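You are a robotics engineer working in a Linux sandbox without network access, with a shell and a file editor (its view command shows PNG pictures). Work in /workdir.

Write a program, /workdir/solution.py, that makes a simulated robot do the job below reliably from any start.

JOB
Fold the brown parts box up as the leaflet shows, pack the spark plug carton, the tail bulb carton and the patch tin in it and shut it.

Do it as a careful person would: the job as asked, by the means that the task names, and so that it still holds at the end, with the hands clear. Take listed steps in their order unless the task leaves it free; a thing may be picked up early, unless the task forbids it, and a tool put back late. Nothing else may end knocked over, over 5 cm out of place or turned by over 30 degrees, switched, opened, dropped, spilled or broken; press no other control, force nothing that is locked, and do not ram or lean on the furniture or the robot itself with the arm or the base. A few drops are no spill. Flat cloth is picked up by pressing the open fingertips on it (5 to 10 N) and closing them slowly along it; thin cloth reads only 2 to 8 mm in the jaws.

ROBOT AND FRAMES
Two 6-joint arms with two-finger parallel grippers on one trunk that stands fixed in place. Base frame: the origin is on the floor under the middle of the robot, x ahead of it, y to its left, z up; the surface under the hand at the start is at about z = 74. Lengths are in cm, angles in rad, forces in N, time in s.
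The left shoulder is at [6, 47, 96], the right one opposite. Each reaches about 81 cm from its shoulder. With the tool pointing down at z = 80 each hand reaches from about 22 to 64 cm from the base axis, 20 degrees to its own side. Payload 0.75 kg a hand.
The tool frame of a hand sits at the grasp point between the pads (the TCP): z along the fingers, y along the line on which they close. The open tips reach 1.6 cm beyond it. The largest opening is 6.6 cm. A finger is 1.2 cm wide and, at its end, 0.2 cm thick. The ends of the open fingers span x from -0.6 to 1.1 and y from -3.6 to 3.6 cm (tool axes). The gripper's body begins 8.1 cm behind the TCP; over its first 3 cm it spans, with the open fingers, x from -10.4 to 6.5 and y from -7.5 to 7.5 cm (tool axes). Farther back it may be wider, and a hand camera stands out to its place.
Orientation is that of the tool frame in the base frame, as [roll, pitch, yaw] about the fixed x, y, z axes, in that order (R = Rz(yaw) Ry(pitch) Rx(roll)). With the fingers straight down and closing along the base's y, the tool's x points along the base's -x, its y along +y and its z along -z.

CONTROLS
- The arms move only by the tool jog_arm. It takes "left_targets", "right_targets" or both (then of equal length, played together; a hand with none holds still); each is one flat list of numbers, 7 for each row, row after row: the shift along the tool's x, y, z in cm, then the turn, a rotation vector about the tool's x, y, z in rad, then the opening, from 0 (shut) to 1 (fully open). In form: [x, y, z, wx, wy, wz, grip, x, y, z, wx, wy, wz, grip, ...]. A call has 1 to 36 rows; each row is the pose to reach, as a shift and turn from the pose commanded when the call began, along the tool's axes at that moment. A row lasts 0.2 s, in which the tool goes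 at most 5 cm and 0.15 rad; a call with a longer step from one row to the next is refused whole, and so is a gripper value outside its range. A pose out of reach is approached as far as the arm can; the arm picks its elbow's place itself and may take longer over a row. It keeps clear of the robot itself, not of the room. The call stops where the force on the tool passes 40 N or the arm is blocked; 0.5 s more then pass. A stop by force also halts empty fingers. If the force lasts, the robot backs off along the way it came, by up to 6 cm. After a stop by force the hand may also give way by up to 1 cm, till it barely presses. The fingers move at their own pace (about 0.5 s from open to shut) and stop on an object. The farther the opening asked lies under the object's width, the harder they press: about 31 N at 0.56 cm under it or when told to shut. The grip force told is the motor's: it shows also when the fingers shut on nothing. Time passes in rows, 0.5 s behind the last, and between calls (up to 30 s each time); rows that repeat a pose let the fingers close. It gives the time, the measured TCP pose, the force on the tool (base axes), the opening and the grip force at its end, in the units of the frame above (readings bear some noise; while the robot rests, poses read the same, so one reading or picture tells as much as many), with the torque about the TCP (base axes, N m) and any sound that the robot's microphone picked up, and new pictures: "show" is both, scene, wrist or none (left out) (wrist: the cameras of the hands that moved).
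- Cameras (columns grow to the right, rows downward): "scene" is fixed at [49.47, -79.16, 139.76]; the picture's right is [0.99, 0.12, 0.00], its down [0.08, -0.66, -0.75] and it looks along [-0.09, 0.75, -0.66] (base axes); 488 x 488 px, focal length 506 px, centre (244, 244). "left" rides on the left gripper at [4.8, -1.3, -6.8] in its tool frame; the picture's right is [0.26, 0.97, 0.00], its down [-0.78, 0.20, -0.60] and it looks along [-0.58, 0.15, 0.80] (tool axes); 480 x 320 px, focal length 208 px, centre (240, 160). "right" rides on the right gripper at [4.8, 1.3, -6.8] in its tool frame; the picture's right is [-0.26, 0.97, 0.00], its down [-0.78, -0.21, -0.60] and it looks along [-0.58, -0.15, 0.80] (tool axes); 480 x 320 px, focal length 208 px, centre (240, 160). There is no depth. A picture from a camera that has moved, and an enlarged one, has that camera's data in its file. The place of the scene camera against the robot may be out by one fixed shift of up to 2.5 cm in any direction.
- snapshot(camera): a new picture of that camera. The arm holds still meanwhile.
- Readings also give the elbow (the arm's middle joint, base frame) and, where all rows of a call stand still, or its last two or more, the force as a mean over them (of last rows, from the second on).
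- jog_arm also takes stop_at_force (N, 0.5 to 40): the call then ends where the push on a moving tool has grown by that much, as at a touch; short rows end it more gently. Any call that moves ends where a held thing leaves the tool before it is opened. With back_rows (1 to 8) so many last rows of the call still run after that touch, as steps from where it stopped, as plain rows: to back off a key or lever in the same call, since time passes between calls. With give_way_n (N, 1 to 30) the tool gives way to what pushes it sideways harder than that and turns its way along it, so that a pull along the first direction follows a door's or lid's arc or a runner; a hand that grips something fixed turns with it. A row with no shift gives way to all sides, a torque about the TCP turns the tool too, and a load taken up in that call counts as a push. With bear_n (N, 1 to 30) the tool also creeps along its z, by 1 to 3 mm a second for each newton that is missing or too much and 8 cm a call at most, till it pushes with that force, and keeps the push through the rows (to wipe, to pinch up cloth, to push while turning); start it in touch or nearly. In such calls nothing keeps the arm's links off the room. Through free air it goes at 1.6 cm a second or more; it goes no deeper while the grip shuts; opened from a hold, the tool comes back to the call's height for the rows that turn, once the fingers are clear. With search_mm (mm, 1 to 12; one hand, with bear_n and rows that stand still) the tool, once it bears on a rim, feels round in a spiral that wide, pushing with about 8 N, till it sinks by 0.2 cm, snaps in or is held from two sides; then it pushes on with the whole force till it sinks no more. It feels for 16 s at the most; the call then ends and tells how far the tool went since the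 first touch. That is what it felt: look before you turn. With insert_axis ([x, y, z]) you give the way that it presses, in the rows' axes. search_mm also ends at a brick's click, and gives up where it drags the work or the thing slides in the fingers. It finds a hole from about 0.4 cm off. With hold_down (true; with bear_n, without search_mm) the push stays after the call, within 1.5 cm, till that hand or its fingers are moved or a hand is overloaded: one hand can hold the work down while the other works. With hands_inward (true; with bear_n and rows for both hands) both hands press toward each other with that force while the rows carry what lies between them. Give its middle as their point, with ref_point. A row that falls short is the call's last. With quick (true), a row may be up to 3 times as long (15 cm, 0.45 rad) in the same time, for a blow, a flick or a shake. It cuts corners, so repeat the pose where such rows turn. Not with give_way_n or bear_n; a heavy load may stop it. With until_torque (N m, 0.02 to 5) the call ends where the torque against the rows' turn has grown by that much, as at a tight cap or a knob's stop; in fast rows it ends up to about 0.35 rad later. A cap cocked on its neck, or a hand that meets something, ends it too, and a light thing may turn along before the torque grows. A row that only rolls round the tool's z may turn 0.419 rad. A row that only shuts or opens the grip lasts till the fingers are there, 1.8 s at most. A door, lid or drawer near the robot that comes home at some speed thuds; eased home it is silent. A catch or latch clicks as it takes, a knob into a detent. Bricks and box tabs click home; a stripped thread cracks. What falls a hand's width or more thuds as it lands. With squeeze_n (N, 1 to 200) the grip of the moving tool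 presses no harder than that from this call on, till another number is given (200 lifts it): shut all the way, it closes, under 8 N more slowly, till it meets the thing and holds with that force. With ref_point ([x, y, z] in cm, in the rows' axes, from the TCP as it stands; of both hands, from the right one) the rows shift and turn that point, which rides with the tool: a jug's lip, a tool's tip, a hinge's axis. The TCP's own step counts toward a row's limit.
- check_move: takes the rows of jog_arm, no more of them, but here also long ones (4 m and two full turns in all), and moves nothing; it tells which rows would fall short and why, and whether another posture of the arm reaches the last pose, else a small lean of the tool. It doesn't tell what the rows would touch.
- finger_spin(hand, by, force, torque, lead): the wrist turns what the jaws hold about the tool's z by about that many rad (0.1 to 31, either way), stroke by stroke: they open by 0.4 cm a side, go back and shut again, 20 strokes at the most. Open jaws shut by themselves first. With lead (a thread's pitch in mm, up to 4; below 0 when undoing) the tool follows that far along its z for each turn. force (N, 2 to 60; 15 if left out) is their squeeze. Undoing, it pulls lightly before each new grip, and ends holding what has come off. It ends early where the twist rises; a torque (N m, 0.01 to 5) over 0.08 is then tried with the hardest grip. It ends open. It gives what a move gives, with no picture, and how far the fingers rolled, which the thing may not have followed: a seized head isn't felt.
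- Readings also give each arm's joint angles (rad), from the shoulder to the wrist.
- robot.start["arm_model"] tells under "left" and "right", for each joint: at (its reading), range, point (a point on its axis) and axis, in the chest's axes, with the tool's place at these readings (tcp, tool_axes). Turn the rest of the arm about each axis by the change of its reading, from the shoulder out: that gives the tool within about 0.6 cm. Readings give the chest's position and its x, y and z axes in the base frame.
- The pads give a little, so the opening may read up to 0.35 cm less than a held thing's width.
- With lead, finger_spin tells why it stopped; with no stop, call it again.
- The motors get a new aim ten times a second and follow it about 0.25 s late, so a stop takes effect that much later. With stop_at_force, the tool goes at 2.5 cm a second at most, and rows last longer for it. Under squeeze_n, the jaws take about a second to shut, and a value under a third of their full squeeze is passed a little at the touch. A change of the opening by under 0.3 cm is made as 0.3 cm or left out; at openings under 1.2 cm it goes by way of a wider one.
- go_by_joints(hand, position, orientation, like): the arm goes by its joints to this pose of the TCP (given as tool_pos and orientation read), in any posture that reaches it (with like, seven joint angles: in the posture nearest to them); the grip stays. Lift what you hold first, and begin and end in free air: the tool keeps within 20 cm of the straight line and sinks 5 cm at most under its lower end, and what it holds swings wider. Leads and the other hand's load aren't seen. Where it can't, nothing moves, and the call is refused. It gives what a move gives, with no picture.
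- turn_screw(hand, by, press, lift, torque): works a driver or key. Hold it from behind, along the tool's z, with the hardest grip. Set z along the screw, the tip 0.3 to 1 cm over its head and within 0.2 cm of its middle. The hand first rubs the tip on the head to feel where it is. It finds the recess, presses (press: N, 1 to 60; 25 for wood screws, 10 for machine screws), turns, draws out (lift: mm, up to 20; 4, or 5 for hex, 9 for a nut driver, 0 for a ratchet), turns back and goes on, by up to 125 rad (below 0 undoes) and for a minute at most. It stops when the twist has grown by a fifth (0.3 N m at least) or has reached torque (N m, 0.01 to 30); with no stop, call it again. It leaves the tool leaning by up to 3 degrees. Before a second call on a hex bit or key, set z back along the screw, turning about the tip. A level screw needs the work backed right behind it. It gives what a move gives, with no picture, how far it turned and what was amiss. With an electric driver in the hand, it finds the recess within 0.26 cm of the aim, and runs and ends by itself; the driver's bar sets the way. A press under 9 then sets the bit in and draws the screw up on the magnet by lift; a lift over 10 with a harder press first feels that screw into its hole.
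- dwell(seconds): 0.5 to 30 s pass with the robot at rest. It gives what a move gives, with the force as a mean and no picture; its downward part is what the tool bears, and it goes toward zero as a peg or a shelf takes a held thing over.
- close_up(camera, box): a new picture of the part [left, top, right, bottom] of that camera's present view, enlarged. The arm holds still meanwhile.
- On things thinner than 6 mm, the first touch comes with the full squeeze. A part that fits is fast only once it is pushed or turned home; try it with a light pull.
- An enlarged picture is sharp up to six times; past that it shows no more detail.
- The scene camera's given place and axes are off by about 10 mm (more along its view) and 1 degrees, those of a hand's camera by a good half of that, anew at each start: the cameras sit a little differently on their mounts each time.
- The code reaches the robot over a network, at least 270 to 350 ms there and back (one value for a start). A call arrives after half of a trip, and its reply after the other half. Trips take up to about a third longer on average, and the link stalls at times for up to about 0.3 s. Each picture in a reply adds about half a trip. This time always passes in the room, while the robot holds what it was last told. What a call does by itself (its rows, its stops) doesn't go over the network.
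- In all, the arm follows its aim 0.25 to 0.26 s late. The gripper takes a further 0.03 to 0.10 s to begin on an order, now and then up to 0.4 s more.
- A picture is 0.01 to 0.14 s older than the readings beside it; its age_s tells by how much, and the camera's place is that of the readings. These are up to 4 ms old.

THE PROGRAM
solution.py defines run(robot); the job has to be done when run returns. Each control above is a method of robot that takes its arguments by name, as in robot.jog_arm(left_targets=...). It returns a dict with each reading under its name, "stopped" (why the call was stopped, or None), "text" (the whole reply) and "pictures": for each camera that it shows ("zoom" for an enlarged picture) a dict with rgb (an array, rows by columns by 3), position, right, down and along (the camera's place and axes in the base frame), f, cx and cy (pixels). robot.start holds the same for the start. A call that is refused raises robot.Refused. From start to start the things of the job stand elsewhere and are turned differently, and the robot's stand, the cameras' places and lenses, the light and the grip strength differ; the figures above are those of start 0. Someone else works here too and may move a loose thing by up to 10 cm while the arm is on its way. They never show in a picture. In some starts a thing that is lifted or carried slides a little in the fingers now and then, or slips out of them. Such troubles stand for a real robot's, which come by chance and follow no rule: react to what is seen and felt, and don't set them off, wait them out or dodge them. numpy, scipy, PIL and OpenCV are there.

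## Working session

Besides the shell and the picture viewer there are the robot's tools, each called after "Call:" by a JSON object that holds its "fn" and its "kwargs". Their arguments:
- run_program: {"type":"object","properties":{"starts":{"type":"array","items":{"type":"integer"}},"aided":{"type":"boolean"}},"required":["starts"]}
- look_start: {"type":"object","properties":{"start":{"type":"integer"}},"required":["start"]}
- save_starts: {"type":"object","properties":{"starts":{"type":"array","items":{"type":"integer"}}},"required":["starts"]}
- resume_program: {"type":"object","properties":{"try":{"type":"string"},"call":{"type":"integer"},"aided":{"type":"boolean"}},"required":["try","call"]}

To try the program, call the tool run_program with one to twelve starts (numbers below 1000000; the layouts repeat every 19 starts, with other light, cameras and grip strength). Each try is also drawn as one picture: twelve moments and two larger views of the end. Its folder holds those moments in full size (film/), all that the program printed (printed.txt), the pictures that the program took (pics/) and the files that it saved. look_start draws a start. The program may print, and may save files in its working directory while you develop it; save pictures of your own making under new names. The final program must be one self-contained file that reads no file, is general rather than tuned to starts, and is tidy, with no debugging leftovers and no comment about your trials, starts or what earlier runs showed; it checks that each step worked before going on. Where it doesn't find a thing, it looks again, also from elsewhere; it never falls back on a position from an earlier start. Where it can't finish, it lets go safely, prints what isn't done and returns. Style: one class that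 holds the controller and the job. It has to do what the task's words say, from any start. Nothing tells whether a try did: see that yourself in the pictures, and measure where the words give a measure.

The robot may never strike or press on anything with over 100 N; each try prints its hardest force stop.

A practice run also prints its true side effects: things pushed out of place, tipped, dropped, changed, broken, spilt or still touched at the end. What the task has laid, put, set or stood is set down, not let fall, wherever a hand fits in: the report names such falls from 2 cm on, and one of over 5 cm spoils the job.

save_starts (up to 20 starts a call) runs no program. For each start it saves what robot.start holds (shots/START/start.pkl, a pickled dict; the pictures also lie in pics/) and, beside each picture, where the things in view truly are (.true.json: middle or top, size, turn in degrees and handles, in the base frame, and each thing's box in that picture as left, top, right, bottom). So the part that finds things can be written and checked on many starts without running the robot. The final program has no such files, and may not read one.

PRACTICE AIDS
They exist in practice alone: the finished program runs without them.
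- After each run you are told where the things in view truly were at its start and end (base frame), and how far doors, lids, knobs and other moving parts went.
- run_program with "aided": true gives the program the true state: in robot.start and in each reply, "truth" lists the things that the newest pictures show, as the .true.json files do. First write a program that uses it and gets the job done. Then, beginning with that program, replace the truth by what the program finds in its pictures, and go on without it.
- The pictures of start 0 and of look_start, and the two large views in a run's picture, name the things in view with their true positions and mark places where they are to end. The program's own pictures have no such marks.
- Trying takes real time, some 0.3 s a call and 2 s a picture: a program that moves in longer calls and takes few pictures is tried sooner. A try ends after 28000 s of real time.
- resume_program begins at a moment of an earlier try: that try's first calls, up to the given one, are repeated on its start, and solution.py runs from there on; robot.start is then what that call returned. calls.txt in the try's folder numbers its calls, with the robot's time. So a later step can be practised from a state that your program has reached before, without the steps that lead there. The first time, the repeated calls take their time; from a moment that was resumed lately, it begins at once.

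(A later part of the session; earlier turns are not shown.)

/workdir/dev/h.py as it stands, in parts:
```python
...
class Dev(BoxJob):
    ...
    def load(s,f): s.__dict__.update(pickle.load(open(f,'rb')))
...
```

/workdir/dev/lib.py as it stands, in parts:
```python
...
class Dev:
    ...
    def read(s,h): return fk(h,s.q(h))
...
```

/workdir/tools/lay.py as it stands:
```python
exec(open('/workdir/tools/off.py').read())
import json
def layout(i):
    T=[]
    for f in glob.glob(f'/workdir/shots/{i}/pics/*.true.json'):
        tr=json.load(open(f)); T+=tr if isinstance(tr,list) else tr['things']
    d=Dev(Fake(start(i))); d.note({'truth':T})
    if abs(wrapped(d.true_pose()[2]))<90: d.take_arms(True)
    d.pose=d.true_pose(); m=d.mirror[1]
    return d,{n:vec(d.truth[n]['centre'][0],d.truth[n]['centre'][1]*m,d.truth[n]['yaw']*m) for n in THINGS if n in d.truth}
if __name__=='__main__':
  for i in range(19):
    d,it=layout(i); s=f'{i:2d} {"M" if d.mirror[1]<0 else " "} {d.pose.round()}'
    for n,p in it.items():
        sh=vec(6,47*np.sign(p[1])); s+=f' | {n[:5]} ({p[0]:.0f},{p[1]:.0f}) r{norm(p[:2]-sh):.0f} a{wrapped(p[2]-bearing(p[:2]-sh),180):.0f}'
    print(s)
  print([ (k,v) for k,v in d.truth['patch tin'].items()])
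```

```bash
cd /workdir; cat tools/mock.py; ls runs | tail -5; cat runs/076_start11/printed.txt | cut -c1-260; ls runs/076_start11 runs/076_start11/pics | head -50
```

```text
_n=__name__; __name__='x'
exec(open('/workdir/tools/lay.py').read())
class MockRobot:
    class Refused(Exception): pass
    def __init__(s,st):
        s.start=st; s.r={k:v for k,v in st.items() if k!='pictures'}; s.warn=[]; s.where=''; s.cmd={}; s.t=0
        for h in('left','right'):
            now=links(s.sh(h),s.q(h)); s.cmd[h]=(now.pos,now.rot)
    def sh(s,h): return vec(6,47 if h=='left' else -47,96)
    def sg(s,h): return vec(-1,1,1,-1,1,-1) if h=='left' else np.ones(6)
    def q(s,h): return vec(*s.r[h+'_joint angles'])[[0,1,3,4,5,6]]*s.sg(h)
    def jog_arm(s,**k):
        s.r=dict(s.r)
        for h in s.cmd:
            if h+'_targets' not in k: continue
            rows=np.array(k[h+'_targets']).reshape(-1,7); p,R=s.cmd[h]; q0=s.q(h); assert len(rows)<=36
            for r in rows:
                P,Q=p+R@r[:3],R@rotation(r[3:6]); q=posture(s.sh(h),P,Q)
                if q is None: s.warn.append((s.where,h,'unreach',P.round())); continue
                if abs(q-q0).max()>.4 or q[4]<.22 or q[2]<.7 or q[1]>1.15: s.warn.append((s.where,h,P.round(),q.round(2),round(abs(q-q0).max(),2)))
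                q0=q
            s.cmd[h]=(P,Q); q=(q0+JOINT_SAG*own_weight(links(s.sh(h),q0)))*s.sg(h); s.r[h+'_joint angles']=[q[0],q[1],0,*q[2:]]; s.r[h+'_width']=r[6]*6.6; s.r[h+'_force']=[0,0,20]; s.r[h+'_ft_torque']=[0,0,0]
        s.t+=len(rows)*.2+.9; s.r.update(text='',stopped=None,clock=s.t); return s.r
    def dwell(s,seconds): s.t+=seconds; return s.r
class Mock(Dev):
    verbose=False; inhand=.25
    def say(s,*a): pass
    def save(s,n): pass
    def zoom(s,*a,**k): pass
    def look(s,*a): s.looks+=1; s.use_aim=True; return 0
    looks=0
    def raise_front(s,p): super().raise_front(p); s.folds['front']=35
    def hand_view(s,a): return None
    def scene_view(s,*a): return None
    def spot(s,name,*a,**k): return s.mockplaces[name]
    def settle(s,a): pass
    def opening(s,a): return max(s.inhand,s.reply[a.name+'_width'])
    def bend(s,plane,*a,**k): r=super().bend(plane,*a,**k); s.folds[plane.name]=.62*r-4; s.carried_log.append((plane.name,round(r))); return r
    def carry(s,name,*a,**k):
        s.inhand=THINGS[name].size[1]; r=BoxJob.carry(s,name,*a,**k); s.inhand=.25; s.mockplaces[name]=s.places[name]; s.carried_log.append((name[:5],r,None if s.places[name] is None else s.places[name].round())); return r
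    def toe_at(s,plane,toe):
        v=super().toe_at(plane,toe); return vec(v[0],max(v[1],-.08))
    def measured(s,a): return Record(**{**vars(super().measured(a)),**(dict(pos=a.aim.pos,rot=a.aim.rot) if hasattr(a,'aim') and s.use_aim else {})})
    use_aim=False
def mock(i,names,cls=Mock):
    d0,it=layout(i); rb=MockRobot(start(i)); d=cls(rb); d.carried_log=[]
    d.move_both([d.swing(a,d.rest_way(a),9) for a in d.arms],step=4,turn=.14)
    if d0.mirror[1]<0: d.take_arms(True)
    d.pose=d0.pose; d.mockplaces=dict(it); d.places=dict(it)
    for n in names.split():
        rb.where=n
        if not d.steps(n): break
    seen=set(); w=[x for x in rb.warn if x[:2] not in seen and not seen.add(x[:2])]
    print(i,'t=%.0f'%rb.t,'calls',d.n,'looks',d.looks,len(rb.warn),w,d.carried_log if '-c' in sys.argv else '')
if _n=='__main__':
    for i in eval(sys.argv[1]): mock(i,sys.argv[2])
073_start0
073_start11
074_start11
075_start11
076_start11
246 ==  fold_front t=620
249 look ('inner',) moved 0.0 pose [ 37.3   1.3 179.7] err [-0.56 -0.31 -0.29] share 1.00 ns=83/82 nfe=90/88 nbe=90/88 fs=85/84 ffe=87/86 fbe=90/86
250     [ 2.15  1.23 -2.6   6.6 ] in [-1.28  1.25] out [5.32 0.96] w 6.6 sh 0.7 F [0 0 2] ns=82 nfe=88 nbe=88 fs=84 ffe=86 fbe=86 box(37.9,1.6,180)t0
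253     [ 2.15  0.15 -2.6   6.6 ] in [-1.02  0.33] out [5.51 0.07] w 6.53 sh 0.8 F [-4  4 19] ns=82 nfe=88 nbe=88 fs=84 ffe=86 fbe=86 box(37.9,1.6,180)t0
254     [ 2.15  0.15 -2.1   6.6 ] in [-1.06  0.31] out [5.54 0.08] w 6.6 sh -0.0 F [ 3 -3 22] ns=82 nfe=88 nbe=88 fs=84 ffe=86 fbe=86 box(37.9,1.6,180)t0
255     [ 2.15  0.15 -2.9   6.6 ] in [-1.09  0.4 ] out [5.47 0.12] w 6.56 sh 1.1 F [-3  3 21] ns=82 nfe=88 nbe=88 fs=84 ffe=86 fbe=86 box(37.9,1.6,180)t0
256     [ 2.15  0.15 -2.4   6.6 ] in [-1.01  0.3 ] out [5.55 0.07] w 6.56 sh 0.0 F [ 1 -2 19] ns=82 nfe=88 nbe=88 fs=84 ffe=86 fbe=86 box(37.9,1.6,180)t0
257     [ 2.15  0.15 -3.2   6.6 ] in [-1.08  0.41] out [5.48 0.13] w 6.56 sh 1.0 F [-3  2 21] ns=82 nfe=88 nbe=88 fs=84 ffe=86 fbe=86 box(37.9,1.6,180)t0
258     [ 2.15  0.15 -2.7   6.6 ] in [-1.03  0.35] out [5.52 0.1 ] w 6.56 sh 0.8 F [-2  3 21] ns=82 nfe=88 nbe=88 fs=84 ffe=86 fbe=86 box(37.9,1.6,180)t0
259     [ 2.25  0.15 -2.7   5.9 ] in [-0.74  0.16] out [ 5.35 -0.08] w 6.09 sh 0.2 F [-4  4 16] ns=82 nfe=88 nbe=88 fs=84 ffe=86 fbe=86 box(37.9,1.9,180)t0
260     [-0.74  0.3  40.    5.74] in [-0.43  0.29] out [3.54 3.6 ] w 5.17 sh 0.4 F [  7 -10  22] top=13 inner=35 ns=82 nfe=88 nbe=88 fs=84 ffe=86 fbe=86 box(38.0,1.6,180)t0
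262     [-0.74  8.    0.    6.6 ] in [-0.78  8.11] out [5.82 8.1 ] w 6.6 sh 0.2 F [ 0  0 -2] inner=15 ns=82 nfe=88 nbe=88 fs=84 ffe=86 fbe=86 box(38.1,1.2,179)t0
265 look ('inner',) moved 0.4 pose [ 37.5   0.9 179.2] err [-0.63 -0.3   0.18] share 1.00 inner=16/15 ns=83/82 nfe=90/88 nbe=90/88 fs=85/84 ffe=87/86 fbe=90/86
266     [ 12.5   2.  -45.    3.5] in [9.9  4.69] out [12.48  2.12] w 3.64 sh 1.0 F [0 1 1] inner=15 ns=82 nfe=88 nbe=88 fs=84 ffe=86 fbe=86 box(38.1,1.2,179)t0
272     [  9.7   0.5 -42.    3.5] in [7.11 3.09] out [9.8  0.65] w 3.64 sh 0.2 F [2 0 1] inner=15 ns=82 nfe=88 nbe=88 fs=84 ffe=86 fbe=86 box(38.0,1.2,179)t0
274     [ 13.    4.  -48.    3.5] in [10.48  6.85] out [12.91  4.14] w 3.64 sh 0.8 F [-1  0  2] front=36 top=4 inner=16 ns=82 nfe=88 nbe=88 fs=84 ffe=87 fbe=86 box(38.0,1.1,179)t0
276 look ('front',) moved 0.0 pose [ 37.4   0.9 179. ] err [-0.55 -0.21  0.05] share 1.00 front=37/36 top=0/4 inner=20/16 ns=83/82 nfe=90/88 nbe=90/88 fs=85/84 ffe=87/87 fbe=92/86
277     [  8.8    6.2  -47.94   5.52] in [8.77 6.27] out [12.49  2.16] w 5.54 sh 0.2 F [1 0 1] front=36 top=4 inner=16 ns=82 nfe=88 nbe=88 fs=84 ffe=87 fbe=86 box(38.0,1.1,179)t0
278     [ -2.85   8.1  -49.22   5.28] in [-2.16  8.  ] out [1.24 4.1 ] w 5.17 sh 0.2 F [ 2 -5  2] front=92 top=13 inner=28 ns=82 nfe=101 nbe=88 fs=84 ffe=105 fbe=86 box(38.0,1.1,179)t0
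279     [ -3.7    3.8  -13.39   4.32] in [-3.68  5.56] out [0.37 4.5 ] w 4.18 sh -0.1 F [  8 -12  21] front=92 top=46 inner=47 ns=83 nfe=106 nbe=88 fs=83 ffe=112 fbe=86 box(38.0,1.0,179)t0
282     [-2.5  0.9  0.   2.9] in [-4.4   5.02] out [-1.07  4.82] w 3.33 sh 0.2 F [ 7 -9 32] front=91 top=41 inner=66 ns=85 nfe=103 nbe=88 fs=87 ffe=109 fbe=86 box(38.4,0.1,180)t0
283     [-0.7  0.8  0.   2. ] in [-2.11  1.8 ] out [-0.24  1.76] w 1.87 sh -0.1 F [-1  2  0] front=89 top=59 inner=106 ns=87 nfe=90 nbe=88 fs=87 ffe=90 fbe=85 box(38.1,0.7,180)t0
284     [-0.33  0.85  0.    1.  ] in [-1.31  1.76] out [-0.49  1.75] w 0.82 sh 1.2 F [-3  5  1] front=90 top=61 inner=119 ns=88 nfe=90 nbe=88 fs=88 ffe=90 fbe=85 box(37.9,0.6,180)t0
285     [-0.33  0.85  0.    1.  ] in [-1.15  1.71] out [-0.33  1.7 ] w 0.82 sh 1.4 F [-4  4  2] front=90 top=60 inner=119 ns=88 nfe=90 nbe=88 fs=88 ffe=90 fbe=85 box(38.1,0.8,180)t1
291 look ('front',) moved 3.6 pose [ 37.3   4.5 179.4] err [-0.34  1.88 -0.61] share 0.46 front=94/88 top=85/46 inner=95/102 ns=85/88 nfe=90/89 nbe=90/88 fs=77/88 ffe=87/89 fbe=92/85
296 done fold_front front=42 top=33 inner=67 ns=82 nfe=84 nbe=88 fs=84 ffe=89 fbe=85 box(36.3,1.6,165)t0
saved fold_front at call 296
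runs/076_start11:
calls.txt
film
film.png
fold_front.pkl
pics
printed.txt
solution.py

runs/076_start11/pics:
292_left.json
292_left.png
294_zoom.json
294_zoom.png
295_left.json
295_left.png
311_zoom.json
311_zoom.png
312_left.json
312_left.png
323_zoom.json
323_zoom.png
324_left.json
324_left.png
337_zoom.json
337_zoom.png
338_left.json
338_left.png
339_scene.json
339_scene.png
340_right.json
340_right.png
```

```bash
cd /workdir; grep -n "^def \|^class " dev/e*.py dev/prim.py dev/lib.py | cut -c1-150 | tail -90
```

```text
dev/e1.py:1:def run(robot):
dev/e10.py:1:def peel(d,h,hinge,n,e,r,tilt,P=20,S=9,top=40):
dev/e10.py:18:def run(robot):
dev/e11.py:1:def run(robot):
dev/e12.py:2:def run(robot):
dev/e13.py:1:def run(robot):
dev/e14.py:1:def run(robot):
dev/e15.py:1:def run(robot):
dev/e16.py:1:def run(robot):
dev/e17.py:1:def run(robot):
dev/e18.py:1:def run(robot):
dev/e19.py:1:def run(robot):
dev/e2.py:1:def run(robot):
dev/e20.py:1:def run(robot):
dev/e21.py:1:def run(robot):
dev/e22.py:1:def run(robot):
dev/e23.py:1:def run(robot):
dev/e24.py:1:def run(robot):
dev/e3.py:1:def run(robot):
dev/e4.py:1:def run(robot):
dev/e5.py:1:def run(robot):
dev/e6.py:1:def run(robot):
dev/e7.py:1:def run(robot):
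dev/e8.py:1:def run(robot):
dev/e9.py:1:def run(robot):
dev/prim.py:2:class Pinch:
dev/prim.py:19:def toe(k,side):
dev/prim.py:22:def peel(k,r,P=20,top=32,hold=0,S=12,first=True):
dev/prim.py:44:def arc(r,a,roll,w,dd=1.4):
dev/prim.py:47:def capture(k,r):
dev/prim.py:55:def over(k,r,final,hold):
dev/prim.py:60:def crease(d,h,hinge,n,e,r,tilt,final=60,hold=30,top=38,**kw):
dev/prim.py:63:def slide(d,h,x,y,yaw):
dev/prim.py:67:def letgo(d,h,w=2.5,up=5):
dev/prim.py:70:def grab_side(d,h,sx,Y,tilt):
dev/prim.py:75:def hold(d,h,X,Y,tilt,P=10,z=.3,R=None,loc=(.85,0,1.65)):
dev/prim.py:78:def park(d,h):
dev/prim.py:80:def unhold(d,h,up=10):
dev/prim.py:82:def ear(d,h,sx,sy,top=155,hold=0,z=3.0,rr=3.6):
dev/prim.py:94:def straddle(k,top=158,r=3.0,ui=-4.9,P=18):
dev/prim.py:103:def chain(bw,lid,flap,s=14.3,r=0,off=0):
dev/lib.py:7:def unit(v):
dev/lib.py:9:def rotv(v): return Rot.from_rotvec(v).as_matrix()
dev/lib.py:10:def vrot(R): return Rot.from_matrix(R).as_rotvec()
dev/lib.py:13:def Ry(a):
dev/lib.py:15:def Rz(a):
dev/lib.py:17:def joints(h,r):
dev/lib.py:20:def fk(h,q,jac=False):
dev/lib.py:27:def ik(h,P,R,near=None):
dev/lib.py:38:def tool_R(az,tilt,spin=0):
dev/lib.py:41:def frame(z,y):
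dev/lib.py:44:def weight(h,q):
dev/lib.py:48:def sag(g): return g*A([0,2.6,2.0,5,3,0])/1000
dev/lib.py:49:def fric(g): return (A([1.3,1,3,1.5,3,1])+A([0,1.65,1,0,0,0])*np.abs(g))/1000
dev/lib.py:53:class Dev:
```

```bash
cd /workdir; for i in 13 14 15 16; do echo "--- e$i"; cat dev/e$i.py | cut -c1-260; done
```

```text
--- e13
def run(robot):
    d=Dev(robot)
    d.go(right=[(PARK['right'],)])
    h='left'; k=Pinch(d,h,(5,0,0),(1,0,0),(0,1,0),15); u=0; P=16
    k.go((u,7,3,6.6),(u,1.3,3,6.6)); d.settle(h)
    for i in range(2):
        k.go((u,.3,3,6.6),(u,.3,3,6.6,P),step=.5,rest=2,tag='pressed')
        k.go((u,.3,10,6.6,P),turn=.06,tag='peel')
        k.go((u,.3,30,6.6,P),turn=.06,tag='peel')
        k.go((u,.3,30,6.6,3),tag='ease'); k.go((u,.3,3,6.6,3),turn=(.11,.04)[i],tag='back')
        k.go((u,1.3,3,6.6,0),tag='up'); k.go((u,3,3,6.6,0),tag='up');k.go((u,1.3,3,6.6,0),tag='down')
--- e14
def run(robot):
    d=Dev(robot); d.load('/workdir/runs/043_start11/sides.pkl'); d.fix()
    for sx,tilt in ((-1,lambda r:np.interp(r,[0,40,60],[22,3,3])),(1,lambda r:np.interp(r,[0,40],[10,30]))):
        k=Pinch(d,'left',(9.65*sx,-3,0),(sx,0,0),(0,1,0),tilt); k.side=0
        k.go((.6,9,0,4),(.6,3.6,0,4)); d.settle('left'); k.go((.6,3.6,0,0),rest=3,squeeze_n=20,tag='grab')
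        over(k,5.07,60,30)
        if sx>0: slide(d,'left',37,0,180)
        letgo(d,'left'); d.fix()
    d.save('sides')
    hold(d,'right',0,20,8); d.fix()
    ear(d,'left',1,-1,top=152,hold=4); d.fix(); ear(d,'left',-1,-1,top=152,hold=4); d.fix()
    unhold(d,'right'); hold(d,'left',0,-15,15); d.fix()
    ear(d,'right',1,1,top=152,hold=4); d.fix(); ear(d,'right',-1,1,top=152,hold=4)
    park(d,'right'); unhold(d,'left',8); d.fix()
    d.save('ears')
--- e15
def run(robot):
    d=Dev(robot); d.load('/workdir/runs/051_start11/ears.pkl'); d.fix(); d.hide=('Rbe','Lbe')
    k=Pinch(d,'left',(-.2,-13.3,0),(0,-1,0),(-1,0,0),8); r=5.05
    peel(k,r,top=40,hold=5,S=4)
    k.hinge=A([-.2,-7.65,0]); k.side=1
    k.go((11.5,3,-5,6.6),(12.5,2,-45,3.5),tag='out'); d.fix()
    R,_=d.jaw((0,1,0),(-1,0,0),5,-30)
    hold(d,'right',0,1,0,P=12,R=R,loc=TIP); d.fix(); d.settle('left'); d.save('peeled')
    ro=-48; pol=lambda a,r,w:(r*np.cos(rad(a)),.15+r*np.sin(rad(a)),ro,w)
    k.go((11.5,.25,ro,3.5),(9.6,.3,ro,3.5),step=.7,tag='under'); d.zoom()
    k.go(*[pol(a,9.3,3.5) for a in(10,20,30)],step=1,tag='30')
    k.go(*[pol(a,9.1,3.5) for a in(40,50,60,70,80,90,97)],step=1,tag='up'); d.zoom()
    k.go(*[pol(a,9.1,3.5) for a in(80,65,50,40)],(13,5,ro,3.5),tag='off'); d.fix(); d.save('free')
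    k.side=-1; w=5.5
    k.go((8.5,6.5,ro,w),tag='out'); d.settle('left')
    k.go(*[pol(a,9,w) for a in(50,60,70,80,90,100)],step=1,tag='100')
    def two(T,L): v=A(L)-T; return (*T,deg(np.arctan2(v[1],v[0])),np.hypot(*v))
    k.go(two((-2.85,8.1),(.6,4.1)),step=.7,tag='45')
    k.go(two((-3.7,6.75),(.5,3.6)),step=.7,turn=.07,tag='70')
    k.go(two((-3.9,5.45),(.5,3.3)),step=.7,turn=.07,tag='90'); d.zoom()
    k.go(two((-3.5,3.8),(.5,2.8)),step=.7,turn=.07,tag='120')
    k.go(two((-2.6,2.75),(.5,2.5)),step=.7,turn=.07,tag='145'); d.zoom()
    k.side=0
    k.go((-.33,2.1,0,1,0,0),rest=4,squeeze_n=200,tag='pinch'); d.zoom()
    letgo(d,'left',3,6); d.zoom(); d.save('front')
--- e16
def run(robot):
    d=Dev(robot); d.load('/workdir/runs/048_start11/free.pkl'); d.fix(); d.hide=('Rbe','Lbe')
    k=Pinch(d,'left',(-.2,-7.65,0),(0,-1,0),(-1,0,0),8); k.side=-1; ro=-50; w=5.5
    k.go((9,13,-10,w),(7.5,7,ro,w),tag='out'); d.settle('left')
    pol=lambda a,r=8.7:(r*np.cos(rad(a)),r*np.sin(rad(a)),ro,w)
    k.go(pol(50),pol(60),pol(70),pol(80),step=1,tag='80')
    k.go(pol(90),pol(100),(-2.9,8,ro,w),step=1,tag='in')
    k.side=1
    k.go((.3,3.4,ro,w),step=1,tag='up'); d.zoom()
    k.go((.3,3.3,-35,4.6),step=1,turn=.07,tag='35')
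    k.go((.3,3.2,-20,4),step=1,turn=.07,tag='20'); d.zoom()
    k.go((.3,2.5,0,3),step=1,turn=.07,tag='0'); d.zoom(); d.save('rolled')
    k.side=0
    k.go((-.33,2.2,0,1,0,0),rest=4,squeeze_n=200,tag='pinch'); d.zoom()
    letgo(d,'left',3,6); d.zoom(); d.save('front')
```

```bash
cd /workdir; grep -l click runs/*/printed.txt | head; python3 - <<'E'
import glob,re
for f in sorted(glob.glob('/workdir/runs/*/printed.txt')):
    t=open(f).read()
    if 'click' in t:
        print(f); 
        L=t.split('\n')
        for i,l in enumerate(L):
            if 'click' in l: print('   ',l[:200])
E
```

```text
runs/057_start11/printed.txt
/workdir/runs/057_start11/printed.txt
    NOTE heard: click, click
```

```bash
cd /workdir; cat runs/057_start11/printed.txt | cut -c1-240; sed -n '/^def run/,$p' runs/057_start11/solution.py | cut -c1-240; for r in 052 053 054 055 056; do echo "== $r"; cut -c1-220 runs/${r}_start11/printed.txt | tail -22; done
```

```text
157 roll in (-0.93 0.20 1.26) out (0.05 0.21 1.17) w 0.99 sh 1.2 F [1 0 1] Rfe=89.6 Lfe=89.6 fw=89.8 top=69.8 in=108.4 bw=-1.2 box(0.0,0.1,0.4) y-179 t2
NOTE heard: click, click
158 roll in (-0.74 0.32 1.01) out (0.11 0.31 1.08) w 0.85 sh -1.8 F [-2  5  6] Rfe=90.0 Lfe=90.0 fw=90.5 top=80.1 in=100.3 box(-0.2,0.1,0.1) y-178 t0
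159 roll in (-0.66 0.33 1.07) out (0.15 0.32 0.99) w 0.82 sh 1.7 F [ 2 -2  0] Rfe=89.6 Lfe=89.6 fw=89.6 top=80.1 in=100.4 bw=-1.5 box(-0.2,0.1,0.9) y-179 t5
160 roll in (-0.76 0.27 0.91) out (0.09 0.26 0.98) w 0.85 sh -2.8 F [-2  4  5] Rfe=90.0 Lfe=90.0 fw=90.5 top=81.1 in=99.4 box(-0.2,0.1,0.1) y-178 t0
161 roll in (-0.69 0.31 0.96) out (0.13 0.31 0.96) w 0.82 sh 1.7 F [ 3 -5  0] Rfe=89.6 Lfe=89.6 fw=89.6 top=81.0 in=99.5 bw=-1.1 box(-0.2,0.1,0.3) y-179 t1
162 soft in (-0.60 0.20 0.95) out (0.28 0.20 0.95) w 0.88 sh 1.3 F [ 3 -2  0] Rfe=89.6 Lfe=89.6 fw=89.6 top=80.9 in=99.5 box(-0.0,-0.1,0.2) y-179 t0
163 wait in (-0.57 0.18 1.00) out (0.31 0.17 1.00) w 0.88 sh 1.2 F [ 2 -2 -2] Rfe=89.6 Lfe=89.6 fw=89.6 top=80.9 in=99.5 box(-0.0,-0.1,0.2) y-179 t0
164 down in (-0.55 0.12 0.90) out (0.33 0.12 0.90) w 0.88 sh 0.3 F [ 0  0 15] Rfe=89.6 Lfe=89.6 fw=89.6 top=80.9 in=99.5 box(-0.0,-0.1,0.2) y-179 t0
165 soft in (-0.73 0.16 0.96) out (0.15 0.16 0.95) w 0.88 sh 1.5 F [ 0 -2 -2] Rfe=89.6 Lfe=89.6 fw=89.6 top=80.9 in=99.5 box(0.0,0.0,0.2) y-179 t0
166 down in (-0.64 -0.02 0.65) out (0.28 -0.02 0.65) w 0.92 sh 0.2 F [ 2 -4  9] Rfe=89.6 Lfe=89.6 fw=89.6 top=81.1 in=99.3 box(0.1,-0.1,0.2) y-179 t0
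['stopped', 'text', 'clock', 'left_tool_pos', 'left_orientation', 'left_force', 'left_mean force', 'left_ft_torque', 'left_width', 'left_finger_force', 'left_joint angles', 'left_elbow', 'right_tool_pos', 'right_orientation', 'right_force',
167 open in (-1.29 -0.15 0.24) out (1.97 -0.16 0.30) w 3.26 sh 0.1 F [ 0  2 15] Rfe=89.6 Lfe=89.6 fw=89.5 top=81.1 in=98.0 box(0.1,0.1,0.1) y-179 t0
def run(robot):
    d=Dev(robot); d.load('/workdir/runs/055_start11/pinched.pkl'); d.fix(); d.hide=('Rbe','Lbe','Rs','Ls'); d.digits=1
    k=Pinch(d,'left',(-.2,-7.65,0),(0,-1,0),(-1,0,0),8); k.side=0
    for ro in(-5,5,-5,5,0):
        k.go((-.33,.9,ro,1,0,0),rest=2,tag='roll')
    k.go((-.33,.9,0,1,0,0),rest=5,squeeze_n=10,tag='soft')
    d.call('dwell',seconds=3); k.rep('wait')
    k.go((-.33,.9,0,1,10,0),rest=3,tag='down')
    k.go((-.33,.9,0,1,0,0),rest=5,squeeze_n=5,tag='soft')
    k.go((-.33,.9,0,1,10,0),rest=3,tag='down'); print([x for x in d.r])
    d.go(left=[(N,N,.5)],rest=3); k.rep('open'); d.zoom()
== 052
WARN left [-0.55  0.42  2.19 -1.41  0.4   0.69]
129 out in (9.94 0.03 4.57) out (12.52 0.02 2.00) w 3.64 sh 1.1 F [2 0 1] Rs=83 Ls=87 Rfe=88 Lfe=88 top=14 in=-1 box(-0.0,-0.1,0.2) y-179 t0
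132 hold r [0.14 0.95 0.2 ] err [ 0.12 -0.05 -0.1 ] F [-3 -4 12] Rs=83 Ls=87 Rfe=88 Lfe=88 top=14 in=-1 box(0.0,0.1,0.1) y-179 t0
saved peeled at call 132
STOPPED stopped in row 7 (left hand): the force on the tool passed its limit at 40 N (the readings are from after the stop); the commanded pose is now the measured one
133 under in (8.94 0.60 2.93) out (11.34 0.45 0.25) w 3.6 sh 0.9 F [0 0 1] Rs=83 Ls=87 Rfe=88 Lfe=88 top=14 in=-1 box(0.1,-0.0,0.1) y-179 t0
135 30 in (5.96 -0.19 7.02) out (8.44 -0.21 4.31) w 3.67 sh 0.3 F [ 0  1 -4] Rs=83 Ls=87 Rfe=88 Lfe=88 fw=14 top=23 in=5 box(0.0,0.0,0.2) y-179 t0
136 up in (-3.16 0.16 11.43) out (-0.70 0.16 8.75) w 3.64 sh 0.3 F [-1  3  1] Rs=83 Ls=87 Rfe=88 Lfe=88 fw=50 top=25 in=6 box(-0.1,4.9,0.2) y179 t0
138 off in (10.76 -0.07 7.42) out (13.21 -0.07 4.73) w 3.64 sh 0.7 F [ 2 -1 -2] Rs=83 Ls=87 Rfe=88 Lfe=88 fw=22 top=16 in=1 box(-0.0,5.1,0.2) y179 t0
saved free at call 138
139 out in (8.61 -0.20 6.28) out (12.33 -0.19 2.17) w 5.54 sh 0.3 F [-1  1  1] Rs=83 Ls=87 Rfe=88 Lfe=88 fw=22 top=16 in=1 box(0.0,0.0,0.2) y179 t0
141 100 in (-1.27 0.24 8.79) out (2.47 0.22 4.71) w 5.54 sh 0.6 F [-1  3  1] Rs=83 Ls=87 Rfe=88 Lfe=88 fw=31 top=16 in=1 box(-0.1,3.8,0.1) y179 t0
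142 45 in (-2.30 0.65 7.85) out (1.17 0.64 3.89) w 5.27 sh 1.1 F [-2  4  1] Rs=83 Ls=87 Rfe=88 Lfe=88 fw=35 top=17 in=1 box(-0.1,3.8,0.1) y178 t0
143 70 in (-3.01 1.00 6.74) out (1.18 0.90 3.60) w 5.24 sh -0.3 F [-1  5  2] Rs=83 Ls=87 Rfe=88 Lfe=88 fw=33 top=17 in=1 box(-0.2,3.9,0.2) y178 t0
144 90 in (-2.42 2.22 5.70) out (1.94 2.07 3.57) w 4.86 sh -2.1 F [-1 11  6] Rs=83 Ls=87 Rfe=88 Lfe=88 fw=31 top=17 in=1 box(-0.5,4.3,0.1) y177 t0
146 120 in (-1.68 3.00 4.62) out (2.24 2.82 3.62) w 4.05 sh -2.3 F [-3 18 13] Rs=83 Ls=87 Rfe=88 Lfe=88 fw=31 top=18 in=2 box(-0.7,4.6,0.2) y176 t0
NOTE left hand out of reach, approached as far as the arm can: row 2 (row 2: the arm would meet the other arm; short by 0.4 cm and 0.087 rad)
147 145 in (-1.41 2.83 4.33) out (1.63 2.71 3.59) w 3.13 sh -3.4 F [ 0 12  9] Rs=83 Ls=87 Rfe=88 Lfe=88 fw=33 top=20 in=3 box(-0.7,4.6,0.2) y176 t0
149 pinch in (-0.23 2.66 4.39) out (-0.03 2.65 4.35) w 0.2 sh -5.0 F [-3 13 15] Rs=83 Ls=87 Rfe=88 Lfe=88 fw=38 top=28 in=11 box(-1.0,4.6,0.1) y178 t0
NOTE left hand out of reach, approached as far as the arm can: row 1 (row 1: the arm would meet the other arm; short by 2.8 cm and 0.017 rad)
152 off l [-2.93 -7.85  4.33] err [-3.51 -0.84 -3.72] F [-2 -8 12] Rs=83 Ls=87 Rfe=88 Lfe=88 fw=36 top=20 in=4 box(-1.0,4.6,0.2) y178 t0
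saved front at call 153
== 053
133 low in (9.25 0.03 3.04) out (11.95 -0.00 0.60) w 3.64 sh 0.3 F [-2  1  1] Ls=87 Rfe=88 Lfe=88 top=14 in=-1 box(0.1,-0.0,0.1) y-179 t0
134 under in (7.24 0.05 3.06) out (9.95 0.04 0.63) w 3.64 sh 0.2 F [-2  2  2] Ls=87 Rfe=88 Lfe=88 top=14 in=-1 box(0.1,-0.0,0.1) y-179 t0
136 30 in (5.63 -0.09 6.87) out (8.35 -0.11 4.46) w 3.64 sh 0.1 F [ 1  0 -4] Rs=83 Ls=87 Rfe=88 Lfe=88 fw=15 top=24 in=5 box(0.1,-0.0,0.1) y-179 t0
137 up in (-3.34 0.35 11.41) out (-0.83 0.34 9.16) w 3.37 sh 0.7 F [-2  4  2] Rs=83 Ls=87 Rfe=88 Lfe=89 fw=82 top=26 in=7 box(0.1,-0.0,0.1) y-179 t0
139 off in (10.33 0.09 7.13) out (12.83 0.09 4.87) w 3.37 sh 1.0 F [ 2 -1 -2] Rs=83 Ls=87 Rfe=88 Lfe=88 fw=35 top=15 in=1 box(0.1,-0.0,0.1) y-179 t0
saved free at call 139
140 out in (8.48 -0.04 6.35) out (12.15 -0.02 2.29) w 5.47 sh 0.9 F [0 0 2] Rs=83 Ls=87 Rfe=88 Lfe=88 fw=35 top=15 in=1 box(0.0,0.0,0.1) y-179 t0
141 100 in (-1.38 0.23 9.02) out (2.28 0.20 4.95) w 5.47 sh 0.2 F [-1  3  2] Rs=83 Ls=87 Rfe=90 Lfe=90 fw=90 top=21 in=3 box(0.0,0.0,0.1) y-179 t0
142 45 in (-2.60 0.30 8.10) out (0.77 0.29 4.18) w 5.17 sh 0.3 F [-2  5  4] Rs=83 Ls=87 Rfe=93 Lfe=92 fw=91 top=35 in=10 box(0.0,0.0,0.1) y-179 t0
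143 70 in (-3.52 0.27 7.03) out (0.60 0.25 3.91) w 5.17 sh -0.0 F [-3  5  4] Rs=84 Ls=87 Rfe=96 Lfe=101 fw=91 top=54 in=11 box(0.0,0.0,0.1) y-179 t0
144 90 in (-3.93 0.28 5.76) out (0.44 0.28 3.62) w 4.86 sh -0.3 F [-4  6  6] Rs=86 Ls=87 Rfe=99 Lfe=100 fw=91 top=71 in=14 box(0.0,0.0,0.1) y-179 t0
146 120 in (-3.81 0.21 4.47) out (0.10 0.20 3.44) w 4.05 sh -0.3 F [-3  3  7] Rs=88 Ls=88 Rfe=97 Lfe=97 fw=91 top=75 in=34 box(0.0,0.0,0.1) y-179 t0
STOPPED stopped in row 4 (left hand): the held thing left the tool; the commanded pose is now the measured one
148 145 in (-2.79 0.59 3.83) out (0.39 0.56 3.49) w 3.2 sh -2.9 F [-4 10 15] Rs=90 Ls=90 Rfe=90 Lfe=90 fw=90 top=97 in=29 box(-0.1,0.1,0.1) y-179 t0
150 pinch in (-1.60 1.10 3.71) out (-0.21 1.06 3.64) w 1.39 sh -9.6 F [-3 13 15] Rs=90 Ls=90 Rfe=90 Lfe=90 fw=89 top=97 in=63 box(-0.6,0.4,0.2) y-180 t0
153 off l [ 0.64 -7.34  7.92] err [-0.   -0.03 -0.13] F [-1  1 -2] Rs=84 Ls=87 Rfe=88 Lfe=88 fw=52 top=55 in=32 box(0.1,0.3,0.2) y-177 t0
saved front at call 154
== 054
140 out in (8.48 -0.04 6.35) out (12.15 -0.02 2.29) w 5.47 sh 0.9 F [0 0 0] Rs=83 Ls=87 Lfe=88 fw=35 top=15 in=1 box(0.0,0.0,0.1) y-179 t0
141 100 in (-1.27 0.25 8.97) out (2.39 0.23 4.90) w 5.47 sh 0.1 F [-2  4  2] Rs=83 Ls=87 Lfe=90 fw=89 top=21 in=3 box(0.0,0.0,0.1) y-179 t0
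142 45 in (-2.65 0.31 8.14) out (0.73 0.30 4.22) w 5.17 sh 0.4 F [-2  4  4] Rs=83 Ls=87 Lfe=91 fw=91 top=36 in=10 box(0.0,0.0,0.1) y-179 t0
143 70 in (-3.50 0.23 7.05) out (0.57 0.24 3.94) w 5.13 sh -0.0 F [-2  5  4] Rs=84 Ls=87 Lfe=99 fw=91 top=54 in=11 box(0.0,0.0,0.1) y-179 t0
144 90 in (-3.91 0.31 5.80) out (0.40 0.32 3.64) w 4.83 sh -0.0 F [-3  4  6] Rs=86 Ls=87 Lfe=98 fw=91 top=73 in=13 box(0.0,0.0,0.1) y-179 t0
145 120 in (-3.79 0.25 4.47) out (0.13 0.25 3.42) w 4.05 sh -0.6 F [-2  4  6] Rs=89 Ls=89 Lfe=96 fw=91 top=80 in=28 box(0.0,0.0,0.1) y-179 t0
147 alone in (-3.87 0.17 4.39) out (0.05 0.18 3.35) w 4.05 sh -0.3 F [-3  3  5] Rs=90 Ls=89 Lfe=96 fw=91 top=84 in=26 box(0.0,0.0,0.1) y-179 t0
saved half at call 148
149 145 in (-3.22 0.17 3.41) out (0.10 0.17 3.07) w 3.33 sh -0.4 F [-2  1  6] Rs=90 Ls=90 Rfe=91 Lfe=91 fw=89 top=97 in=31 box(0.0,0.1,0.1) y-179 t0
STOPPED stopped in row 3 (left hand): the held thing left the tool; the commanded pose is now the measured one
152 pinch in (-1.87 0.12 2.64) out (0.00 0.11 2.62) w 1.87 sh -0.1 F [-1  1  8] Rs=90 Ls=90 Rfe=90 Lfe=90 fw=89 top=97 in=63 box(0.0,0.2,0.1) y-180 t0
154 pinch in (-1.80 0.12 2.61) out (-0.03 0.11 2.59) w 1.77 sh -2.0 F [-2  2  7] Rs=90 Ls=90 Rfe=90 Lfe=90 fw=89 top=95 in=65 box(0.0,0.2,0.1) y-180 t0
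157 off l [ 0.47 -7.49  7.67] err [-0.18 -0.15 -0.38] F [ 0  1 -3] Rs=89 Ls=89 Rfe=89 Lfe=89 fw=88 top=87 in=53 bw=1 lid=1 box(0.7,-1.6,4.2) y-179 t9
saved front at call 158
== 055
149 a in (-4.37 0.31 3.07) out (0.17 0.30 2.62) w 4.56 sh -0.2 F [-2  3  3] Rs=90 Ls=90 Rfe=93 Lfe=93 fw=91 top=96 in=26 box(0.0,0.1,0.1) y-179 t0
STOPPED stopped in row 3 (left hand): the held thing left the tool; the commanded pose is now the measured one
151 b in (-3.55 0.29 2.01) out (0.19 0.28 1.89) w 3.74 sh 0.7 F [-1  1  6] Rs=90 Ls=90 Rfe=92 Lfe=92 fw=90 top=98 in=40 box(0.0,0.1,0.1) y-179 t0
152 c in (-2.76 0.24 1.21) out (0.10 0.23 1.19) w 2.86 sh -0.2 F [-2  2  6] Rs=90 Ls=90 Rfe=91 Lfe=91 fw=90 top=98 in=56 box(0.0,0.1,0.1) y-179 t0
154 pinch in (-2.15 0.13 1.15) out (0.06 0.12 1.12) w 2.21 sh -0.1 F [ 2 -5  1] Rs=90 Ls=90 Rfe=90 Lfe=90 fw=89 top=91 in=71 box(0.1,0.1,0.1) y-179 t0
155 pinch in (-1.60 0.12 1.19) out (0.03 0.11 1.17) w 1.63 sh -1.9 F [ 2 -4  2] Rs=89 Ls=90 Rfe=90 Lfe=90 fw=89 top=77 in=92 box(0.1,0.1,0.2) y-179 t0
25.6
saved pinched at call 156
157 roll in (-1.32 0.21 1.05) out (0.17 0.19 1.24) w 1.5 sh -3.6 F [-2  4  7] Rs=88 Ls=89 Rfe=91 Lfe=91 fw=90 top=70 in=103 box(0.0,0.1,0.2) y-180 t0
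158 roll in (-0.88 0.24 1.17) out (-0.07 0.24 1.05) w 0.82 sh 1.5 F [ 2 -2  0] Rs=88 Ls=88 Rfe=90 Lfe=90 fw=90 top=71 in=110 bw=-2 box(0.0,0.2,1.3) y-179 t8
159 roll in (-0.83 0.19 1.08) out (-0.01 0.19 1.07) w 0.82 sh 0.6 F [-3  4 10] Rs=88 Ls=88 Rfe=90 Lfe=90 fw=90 top=71 in=109 box(-0.1,0.1,0.2) y-179 t0
161 open in (-2.92 0.05 0.52) out (2.32 0.04 0.54) w 5.24 sh 0.2 F [-2  2  1] Rs=88 Ls=88 Rfe=90 Lfe=90 fw=90 top=70 in=108 box(-0.1,0.1,0.2) y-179 t0
== 056
left_orientation: [3.088, 0.147, 1.562]
left_force: [0.6, -0.5, 22.7]
left_mean force: [0.61, -0.56, 24.74]
left_ft_torque: [-0.16, -0.49, 0.05]
left_width: 3.98
left_finger_force: 1.0
left_joint angles: [0.911, 0.614, 0.0, 1.538, 0.063, 0.841, -0.703]
left_elbow: [19.61, 29.48, 117.14]
right_tool_pos: [26.59, -37.72, 107.36]
right_orientation: [-3.129, 0.038, 3.11]
right_force: [0.2, 0.9, -1.3]
right_mean force: [0.49, -0.07, -0.24]
right_ft_torque: [0.02, -0.07, 0.01]
right_width: 6.56
right_finger_force: 0.0
right_joint angles: [0.449, -0.459, 0.0, 1.969, -0.028, 1.602, 0.478]
right_elbow: [-1.2, -50.42, 125.49]
left joints allow a turn about the tool's z of: [2.269, -3.665]
chest position: [-0.02, 0.0, 95.99]
chest axes: [[1.0, 0.0, 0.0003], [0.0, 1.0, 0.0001], [-0.0003, -0.0001, 1.0]]
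173 off l [ 0.05 -7.12 13.56] err [0.05 0.07 0.06] F [-1  0 -2] Ls=88 Lfe=90 fw=90 top=70 in=108 box(0.0,0.0,0.2) y-179 t0
saved front at call 174
```

```bash
cd /workdir; sed -n '/^def run/,$p' runs/056_start11/solution.py | cut -c1-240; grep -v "^left\|^right\|^chest" runs/056_start11/printed.txt | cut -c1-220; sed -n '/^def run/,$p' runs/055_start11/solution.py | cut -c1-240; for r in 058 059 060; do echo "== $r"; cut -c1-220 runs/${r}_start11/printed.txt | head -8; sed -n '/^def run/,$p' runs/${r}_start11/solution.py | head -8| cut -c1-240; done
```

```text
def run(robot):
    d=Dev(robot); d.load('/workdir/runs/055_start11/pinched.pkl'); d.note(robot.start); d.fix(); d.hide=('Rbe','Lbe')
    d.resync(8); d.fix(); print(d.ang()); d.n=162+1
    R,_=d.jaw((1,0,0),(0,1,0),10)
    d.travel('left',((0,-7.2,9),R,.6),loc=TIP); d.tip('left',[((0,-7.2,6.3),R)]); d.settle('left'); d.rep('left','over')
    for P in(5,10,15,20):
        d.tip('left',[((0,-7.2,5.5),R,N,(0,0,-P))],step=.4,rest=2); d.rep('left','press')
    print(d.r['text']); d.zoom()
    unhold(d,'left',8); d.rep('left','off'); d.zoom(); d.save('front')
Rs=88 Ls=88 Rfe=90 Lfe=90 fw=90 top=70 in=108 box(0.0,0.0,0.2) y-179 t0
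167 over l [-0.   -7.21  6.12] err [-0.   -0.02 -0.18] F [-1  2  0] Rs=88 Ls=88 Rfe=90 Lfe=90 fw=90 top=70 in=108 box(0.0,0.0,0.2) y-179 t0
168 press l [ 0.05 -7.25  5.68] err [ 0.05 -0.06  0.18] F [ 1 -2 11] Rs=88 Ls=88 Rfe=90 Lfe=90 fw=90 top=70 in=108 box(0.0,0.0,0.1) y-179 t0
169 press l [ 0.11 -7.3   5.63] err [ 0.11 -0.1   0.13] F [ 0 -1 15] Rs=88 Ls=88 Rfe=90 Lfe=90 fw=90 top=70 in=108 box(0.0,0.0,0.1) y-179 t0
170 press l [ 0.07 -7.34  5.62] err [ 0.07 -0.14  0.12] F [ 0  0 20] Rs=88 Ls=88 Rfe=90 Lfe=90 fw=90 top=70 in=108 box(0.0,0.0,0.1) y-179 t0
171 press l [ 0.07 -7.34  5.62] err [ 0.07 -0.14  0.12] F [-1  1 25] Rs=88 Ls=88 Rfe=90 Lfe=90 fw=90 top=70 in=108 box(0.0,0.0,0.2) y-179 t0
clock: 517.2
173 off l [ 0.05 -7.12 13.56] err [0.05 0.07 0.06] F [-1  0 -2] Ls=88 Lfe=90 fw=90 top=70 in=108 box(0.0,0.0,0.2) y-179 t0
saved front at call 174
def run(robot):
    d=Dev(robot); d.load('/workdir/runs/054_start11/half.pkl'); d.fix(); d.hide=('Rbe','Lbe')
    k=Pinch(d,'left',(-.2,-7.65,0),(0,-1,0),(-1,0,0),8); k.side=-1
    def two(T,L): v=A(L)-T; return (*T,deg(np.arctan2(v[1],v[0])),np.hypot(*v))
    k.go(two((-4.1,2.7),(.4,2.3)),step=.7,turn=.07,tag='a')
    k.go(two((-3.5,1.6),(.4,1.5)),step=.7,turn=.07,tag='b')
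    k.go(two((-2.5,.9),(.4,.9)),step=.7,turn=.07,tag='c'); d.zoom()
    k.side=0
    k.go((-.7,.8,0,2,0,.3),rest=3,squeeze_n=200,tag='pinch')
    k.go((-.33,.8,0,1,0,0),rest=4,squeeze_n=200,tag='pinch'); print(d.r['left_finger_force']); d.zoom(); d.save('pinched')
    k.go((-.33,.8,8,1,0,0),rest=2,tag='roll')
    k.go((-.33,.8,-8,1,0,0),rest=2,tag='roll')
    k.go((-.33,.8,0,1,0,0),rest=2,tag='roll'); d.zoom()
    d.go(left=[(N,N,.8)],rest=3); k.rep('open'); d.zoom()
== 058
slid [41.9 -0.1 74. ]  box(0.0,0.0,0.2) y179 t0
166 off l [ 0.3  -8.13  7.8 ] err [-0.36 -0.61 -0.14] F [-1  1 -1]  box(0.0,0.0,0.2) y179 t0
172 pressed in (-1.27 -0.36 0.09) out (4.67 -0.33 -0.19) w 5.95 sh 0.9 F [ 3  2 14]  box(0.0,0.0,0.2) y179 t0
173 seat in (-1.26 -0.34 0.10) out (4.72 -0.33 -0.15) w 5.98 sh -0.1 F [ 0  0 14]  box(0.0,0.0,0.2) y179 t0
174 shut in (-1.15 -0.36 0.09) out (4.25 -0.36 -0.14) w 5.41 sh 0.1 F [ 2  1 13]  box(0.1,0.0,0.2) y179 t0
175 peel in (-1.06 -0.39 0.11) out (4.28 -0.40 0.15) w 5.34 sh -0.1 F [-1 -2 16] Rw=4 box(0.1,0.0,0.2) y179 t0
176 peel in (-1.12 -0.35 0.16) out (4.13 -0.36 0.87) w 5.3 sh -0.3 F [-1 -2 16] Rw=13 box(0.1,0.0,0.2) y179 t0
177 peel in (-1.01 -0.43 0.11) out (3.28 -0.42 1.46) w 4.49 sh -0.1 F [-1 -2 14]  box(0.2,0.0,0.2) y179 t0
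def run(robot):
    d=Dev(robot); d.load('/workdir/runs/055_start11/pinched.pkl'); d.note(robot.start); d.hide=('Rbe','Lbe','Rs','Ls','Rfe','Lfe','fw','top','in')
    d.resync(0); d.n=162; d.grip['left']=0; d.fix()
    slide(d,'left',42,0,180); letgo(d,'left',3,7); park(d,'left'); d.fix()
    for sx,tilt in((1,2),(-1,lambda r:np.interp(r,[-10,0,45],[10,5,-5]))):
        k=crease(d,'right',(9.2*sx,21.5,0),(sx,0,0),(0,-1,0),4.27,tilt,final=45,hold=0); letgo(d,'right',3,4); d.fix()
        straddle(k); d.fix(); d.zoom(d.B(0,15,3))
    d.save('wings')
== 059
slid [41.9 -0.2 74. ]  box(0.0,0.0,0.2) y180 t0
167 off l [ 0.08 -8.33  7.75] err [-0.45 -0.7  -0.19] F [0 1 0]  box(0.0,-0.1,0.2) y-180 t0
172 pressed in (-1.22 -0.06 0.13) out (4.75 -0.06 -0.15) w 5.98 sh 0.3 F [ 3  3 19]  box(0.0,0.0,0.2) y-180 t0
173 shut in (-1.01 -0.06 0.13) out (4.36 -0.10 -0.14) w 5.37 sh 0.2 F [ 5  3 18]  box(0.1,-0.0,0.2) y-180 t0
174 peel in (-0.98 -0.17 0.08) out (4.32 -0.21 0.13) w 5.3 sh -0.1 F [ 0  0 19] Rw=4 box(0.1,-0.0,0.2) y-180 t0
175 peel in (-0.94 -0.18 0.08) out (4.28 -0.21 0.81) w 5.27 sh -0.2 F [ 1 -1 20] Rw=14 box(0.1,-0.0,0.2) y-180 t0
176 peel in (-0.99 -0.14 0.15) out (4.01 -0.19 1.57) w 5.2 sh -0.1 F [-2 -4 20] Rw=24 box(0.1,-0.0,0.2) y-180 t0
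177 peel in (-0.97 -0.21 0.12) out (3.67 -0.27 2.15) w 5.07 sh 0.1 F [-4 -6 24] Rw=33 box(0.1,-0.0,0.2) y-180 t0
def run(robot):
    d=Dev(robot); d.load('/workdir/runs/055_start11/pinched.pkl'); d.note(robot.start); d.hide=('Rbe','Lbe','Rs','Ls','Rfe','Lfe','fw','top','in')
    d.resync(0); d.n=162; d.grip['left']=0; d.fix()
    slide(d,'left',42,0,180); letgo(d,'left',3,7); park(d,'left'); d.fix()
    for sx,tilt in((1,2),(-1,lambda r:np.interp(r,[-10,0,45],[10,5,-5]))):
        k=crease(d,'right',(9.2*sx,21.5,0),(sx,0,0),(0,-1,0),4.27,tilt,final=45,hold=0,S=12,P=20,top=32); letgo(d,'right',3,4); d.fix()
        straddle(k); d.fix(); d.zoom(d.B(0,15,3))
    d.save('wings')
== 060
slid [41.9 -0.2 74. ]  box(0.0,0.0,0.2) y180 t0
167 off l [ 0.06 -8.26  7.76] err [-0.46 -0.62 -0.18] F [-1  2  0]  box(0.0,-0.2,0.2) y-180 t0
173 seated in (-1.22 -0.04 0.11) out (4.79 -0.05 -0.12) w 6.02 sh -0.0 F [ 0  0 18]  box(0.0,0.0,0.2) y-180 t0
175 peel in (-1.08 -0.22 0.14) out (3.21 -0.28 2.76) w 5.03 sh 0.3 F [-8 -9 28] Rw=43 box(0.1,-0.0,0.2) y-180 t0
176 open in (-1.20 -0.01 0.39) out (5.40 -0.04 0.40) w 6.6 sh 0.7 F [ 1  2 -2] Rw=18 box(-0.5,-0.2,0.2) y-180 t0
177 again in (-0.54 0.02 0.86) out (4.15 0.02 0.03) w 4.76 sh 0.5 F [ 1  1 -1] Rw=18 box(0.0,0.0,0.2) y-180 t0
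178 wedge in (1.00 0.10 0.62) out (3.58 0.08 0.17) w 2.62 sh -0.5 F [1 1 3] Rw=18 box(-0.2,0.1,0.2) y180 t0
179 lift in (1.25 0.21 1.07) out (3.24 0.20 0.79) w 2.01 sh -0.6 F [0 0 0] Rw=28 box(-0.5,0.1,0.2) y179 t0
def run(robot):
    d=Dev(robot); d.load('/workdir/runs/055_start11/pinched.pkl'); d.note(robot.start); d.hide=('Rbe','Lbe','Rs','Ls','Rfe','Lfe','fw','top','in')
    d.resync(0); d.n=162; d.grip['left']=0; d.fix()
    slide(d,'left',42,0,180); letgo(d,'left',3,7); park(d,'left'); d.fix()
    for sx,tilt in((1,2),(-1,lambda r:np.interp(r,[-10,0,45],[10,5,-5]))):
        k=crease(d,'right',(9.2*sx,21.5,0),(sx,0,0),(0,-1,0),4.27,tilt,final=48,hold=4,S=12,P=20,top=32); letgo(d,'right',3,4); d.fix()
        straddle(k); d.fix(); d.zoom(d.B(0,15,3))
    d.save('wings')
```

```bash
cd /workdir; python3 - <<'E'
import json,glob
f=sorted(glob.glob('shots/0/pics/*scene*.true.json')+glob.glob('shots/0/*scene*.true.json'))
print(f)
for x in json.load(open(f[0])) if f else []:
    print(x if isinstance(x,str) else {k:v for k,v in x.items() if k not in('box',)})
E
ls shots/0 shots/0/pics
```

```text
['shots/0/pics/000_scene.true.json']
time_s
things
shots/0:
pics
start.pkl

shots/0/pics:
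000_left.json
000_left.png
000_left.true.json
000_right.json
000_right.png
000_right.true.json
000_scene.json
000_scene.png
000_scene.true.json
```

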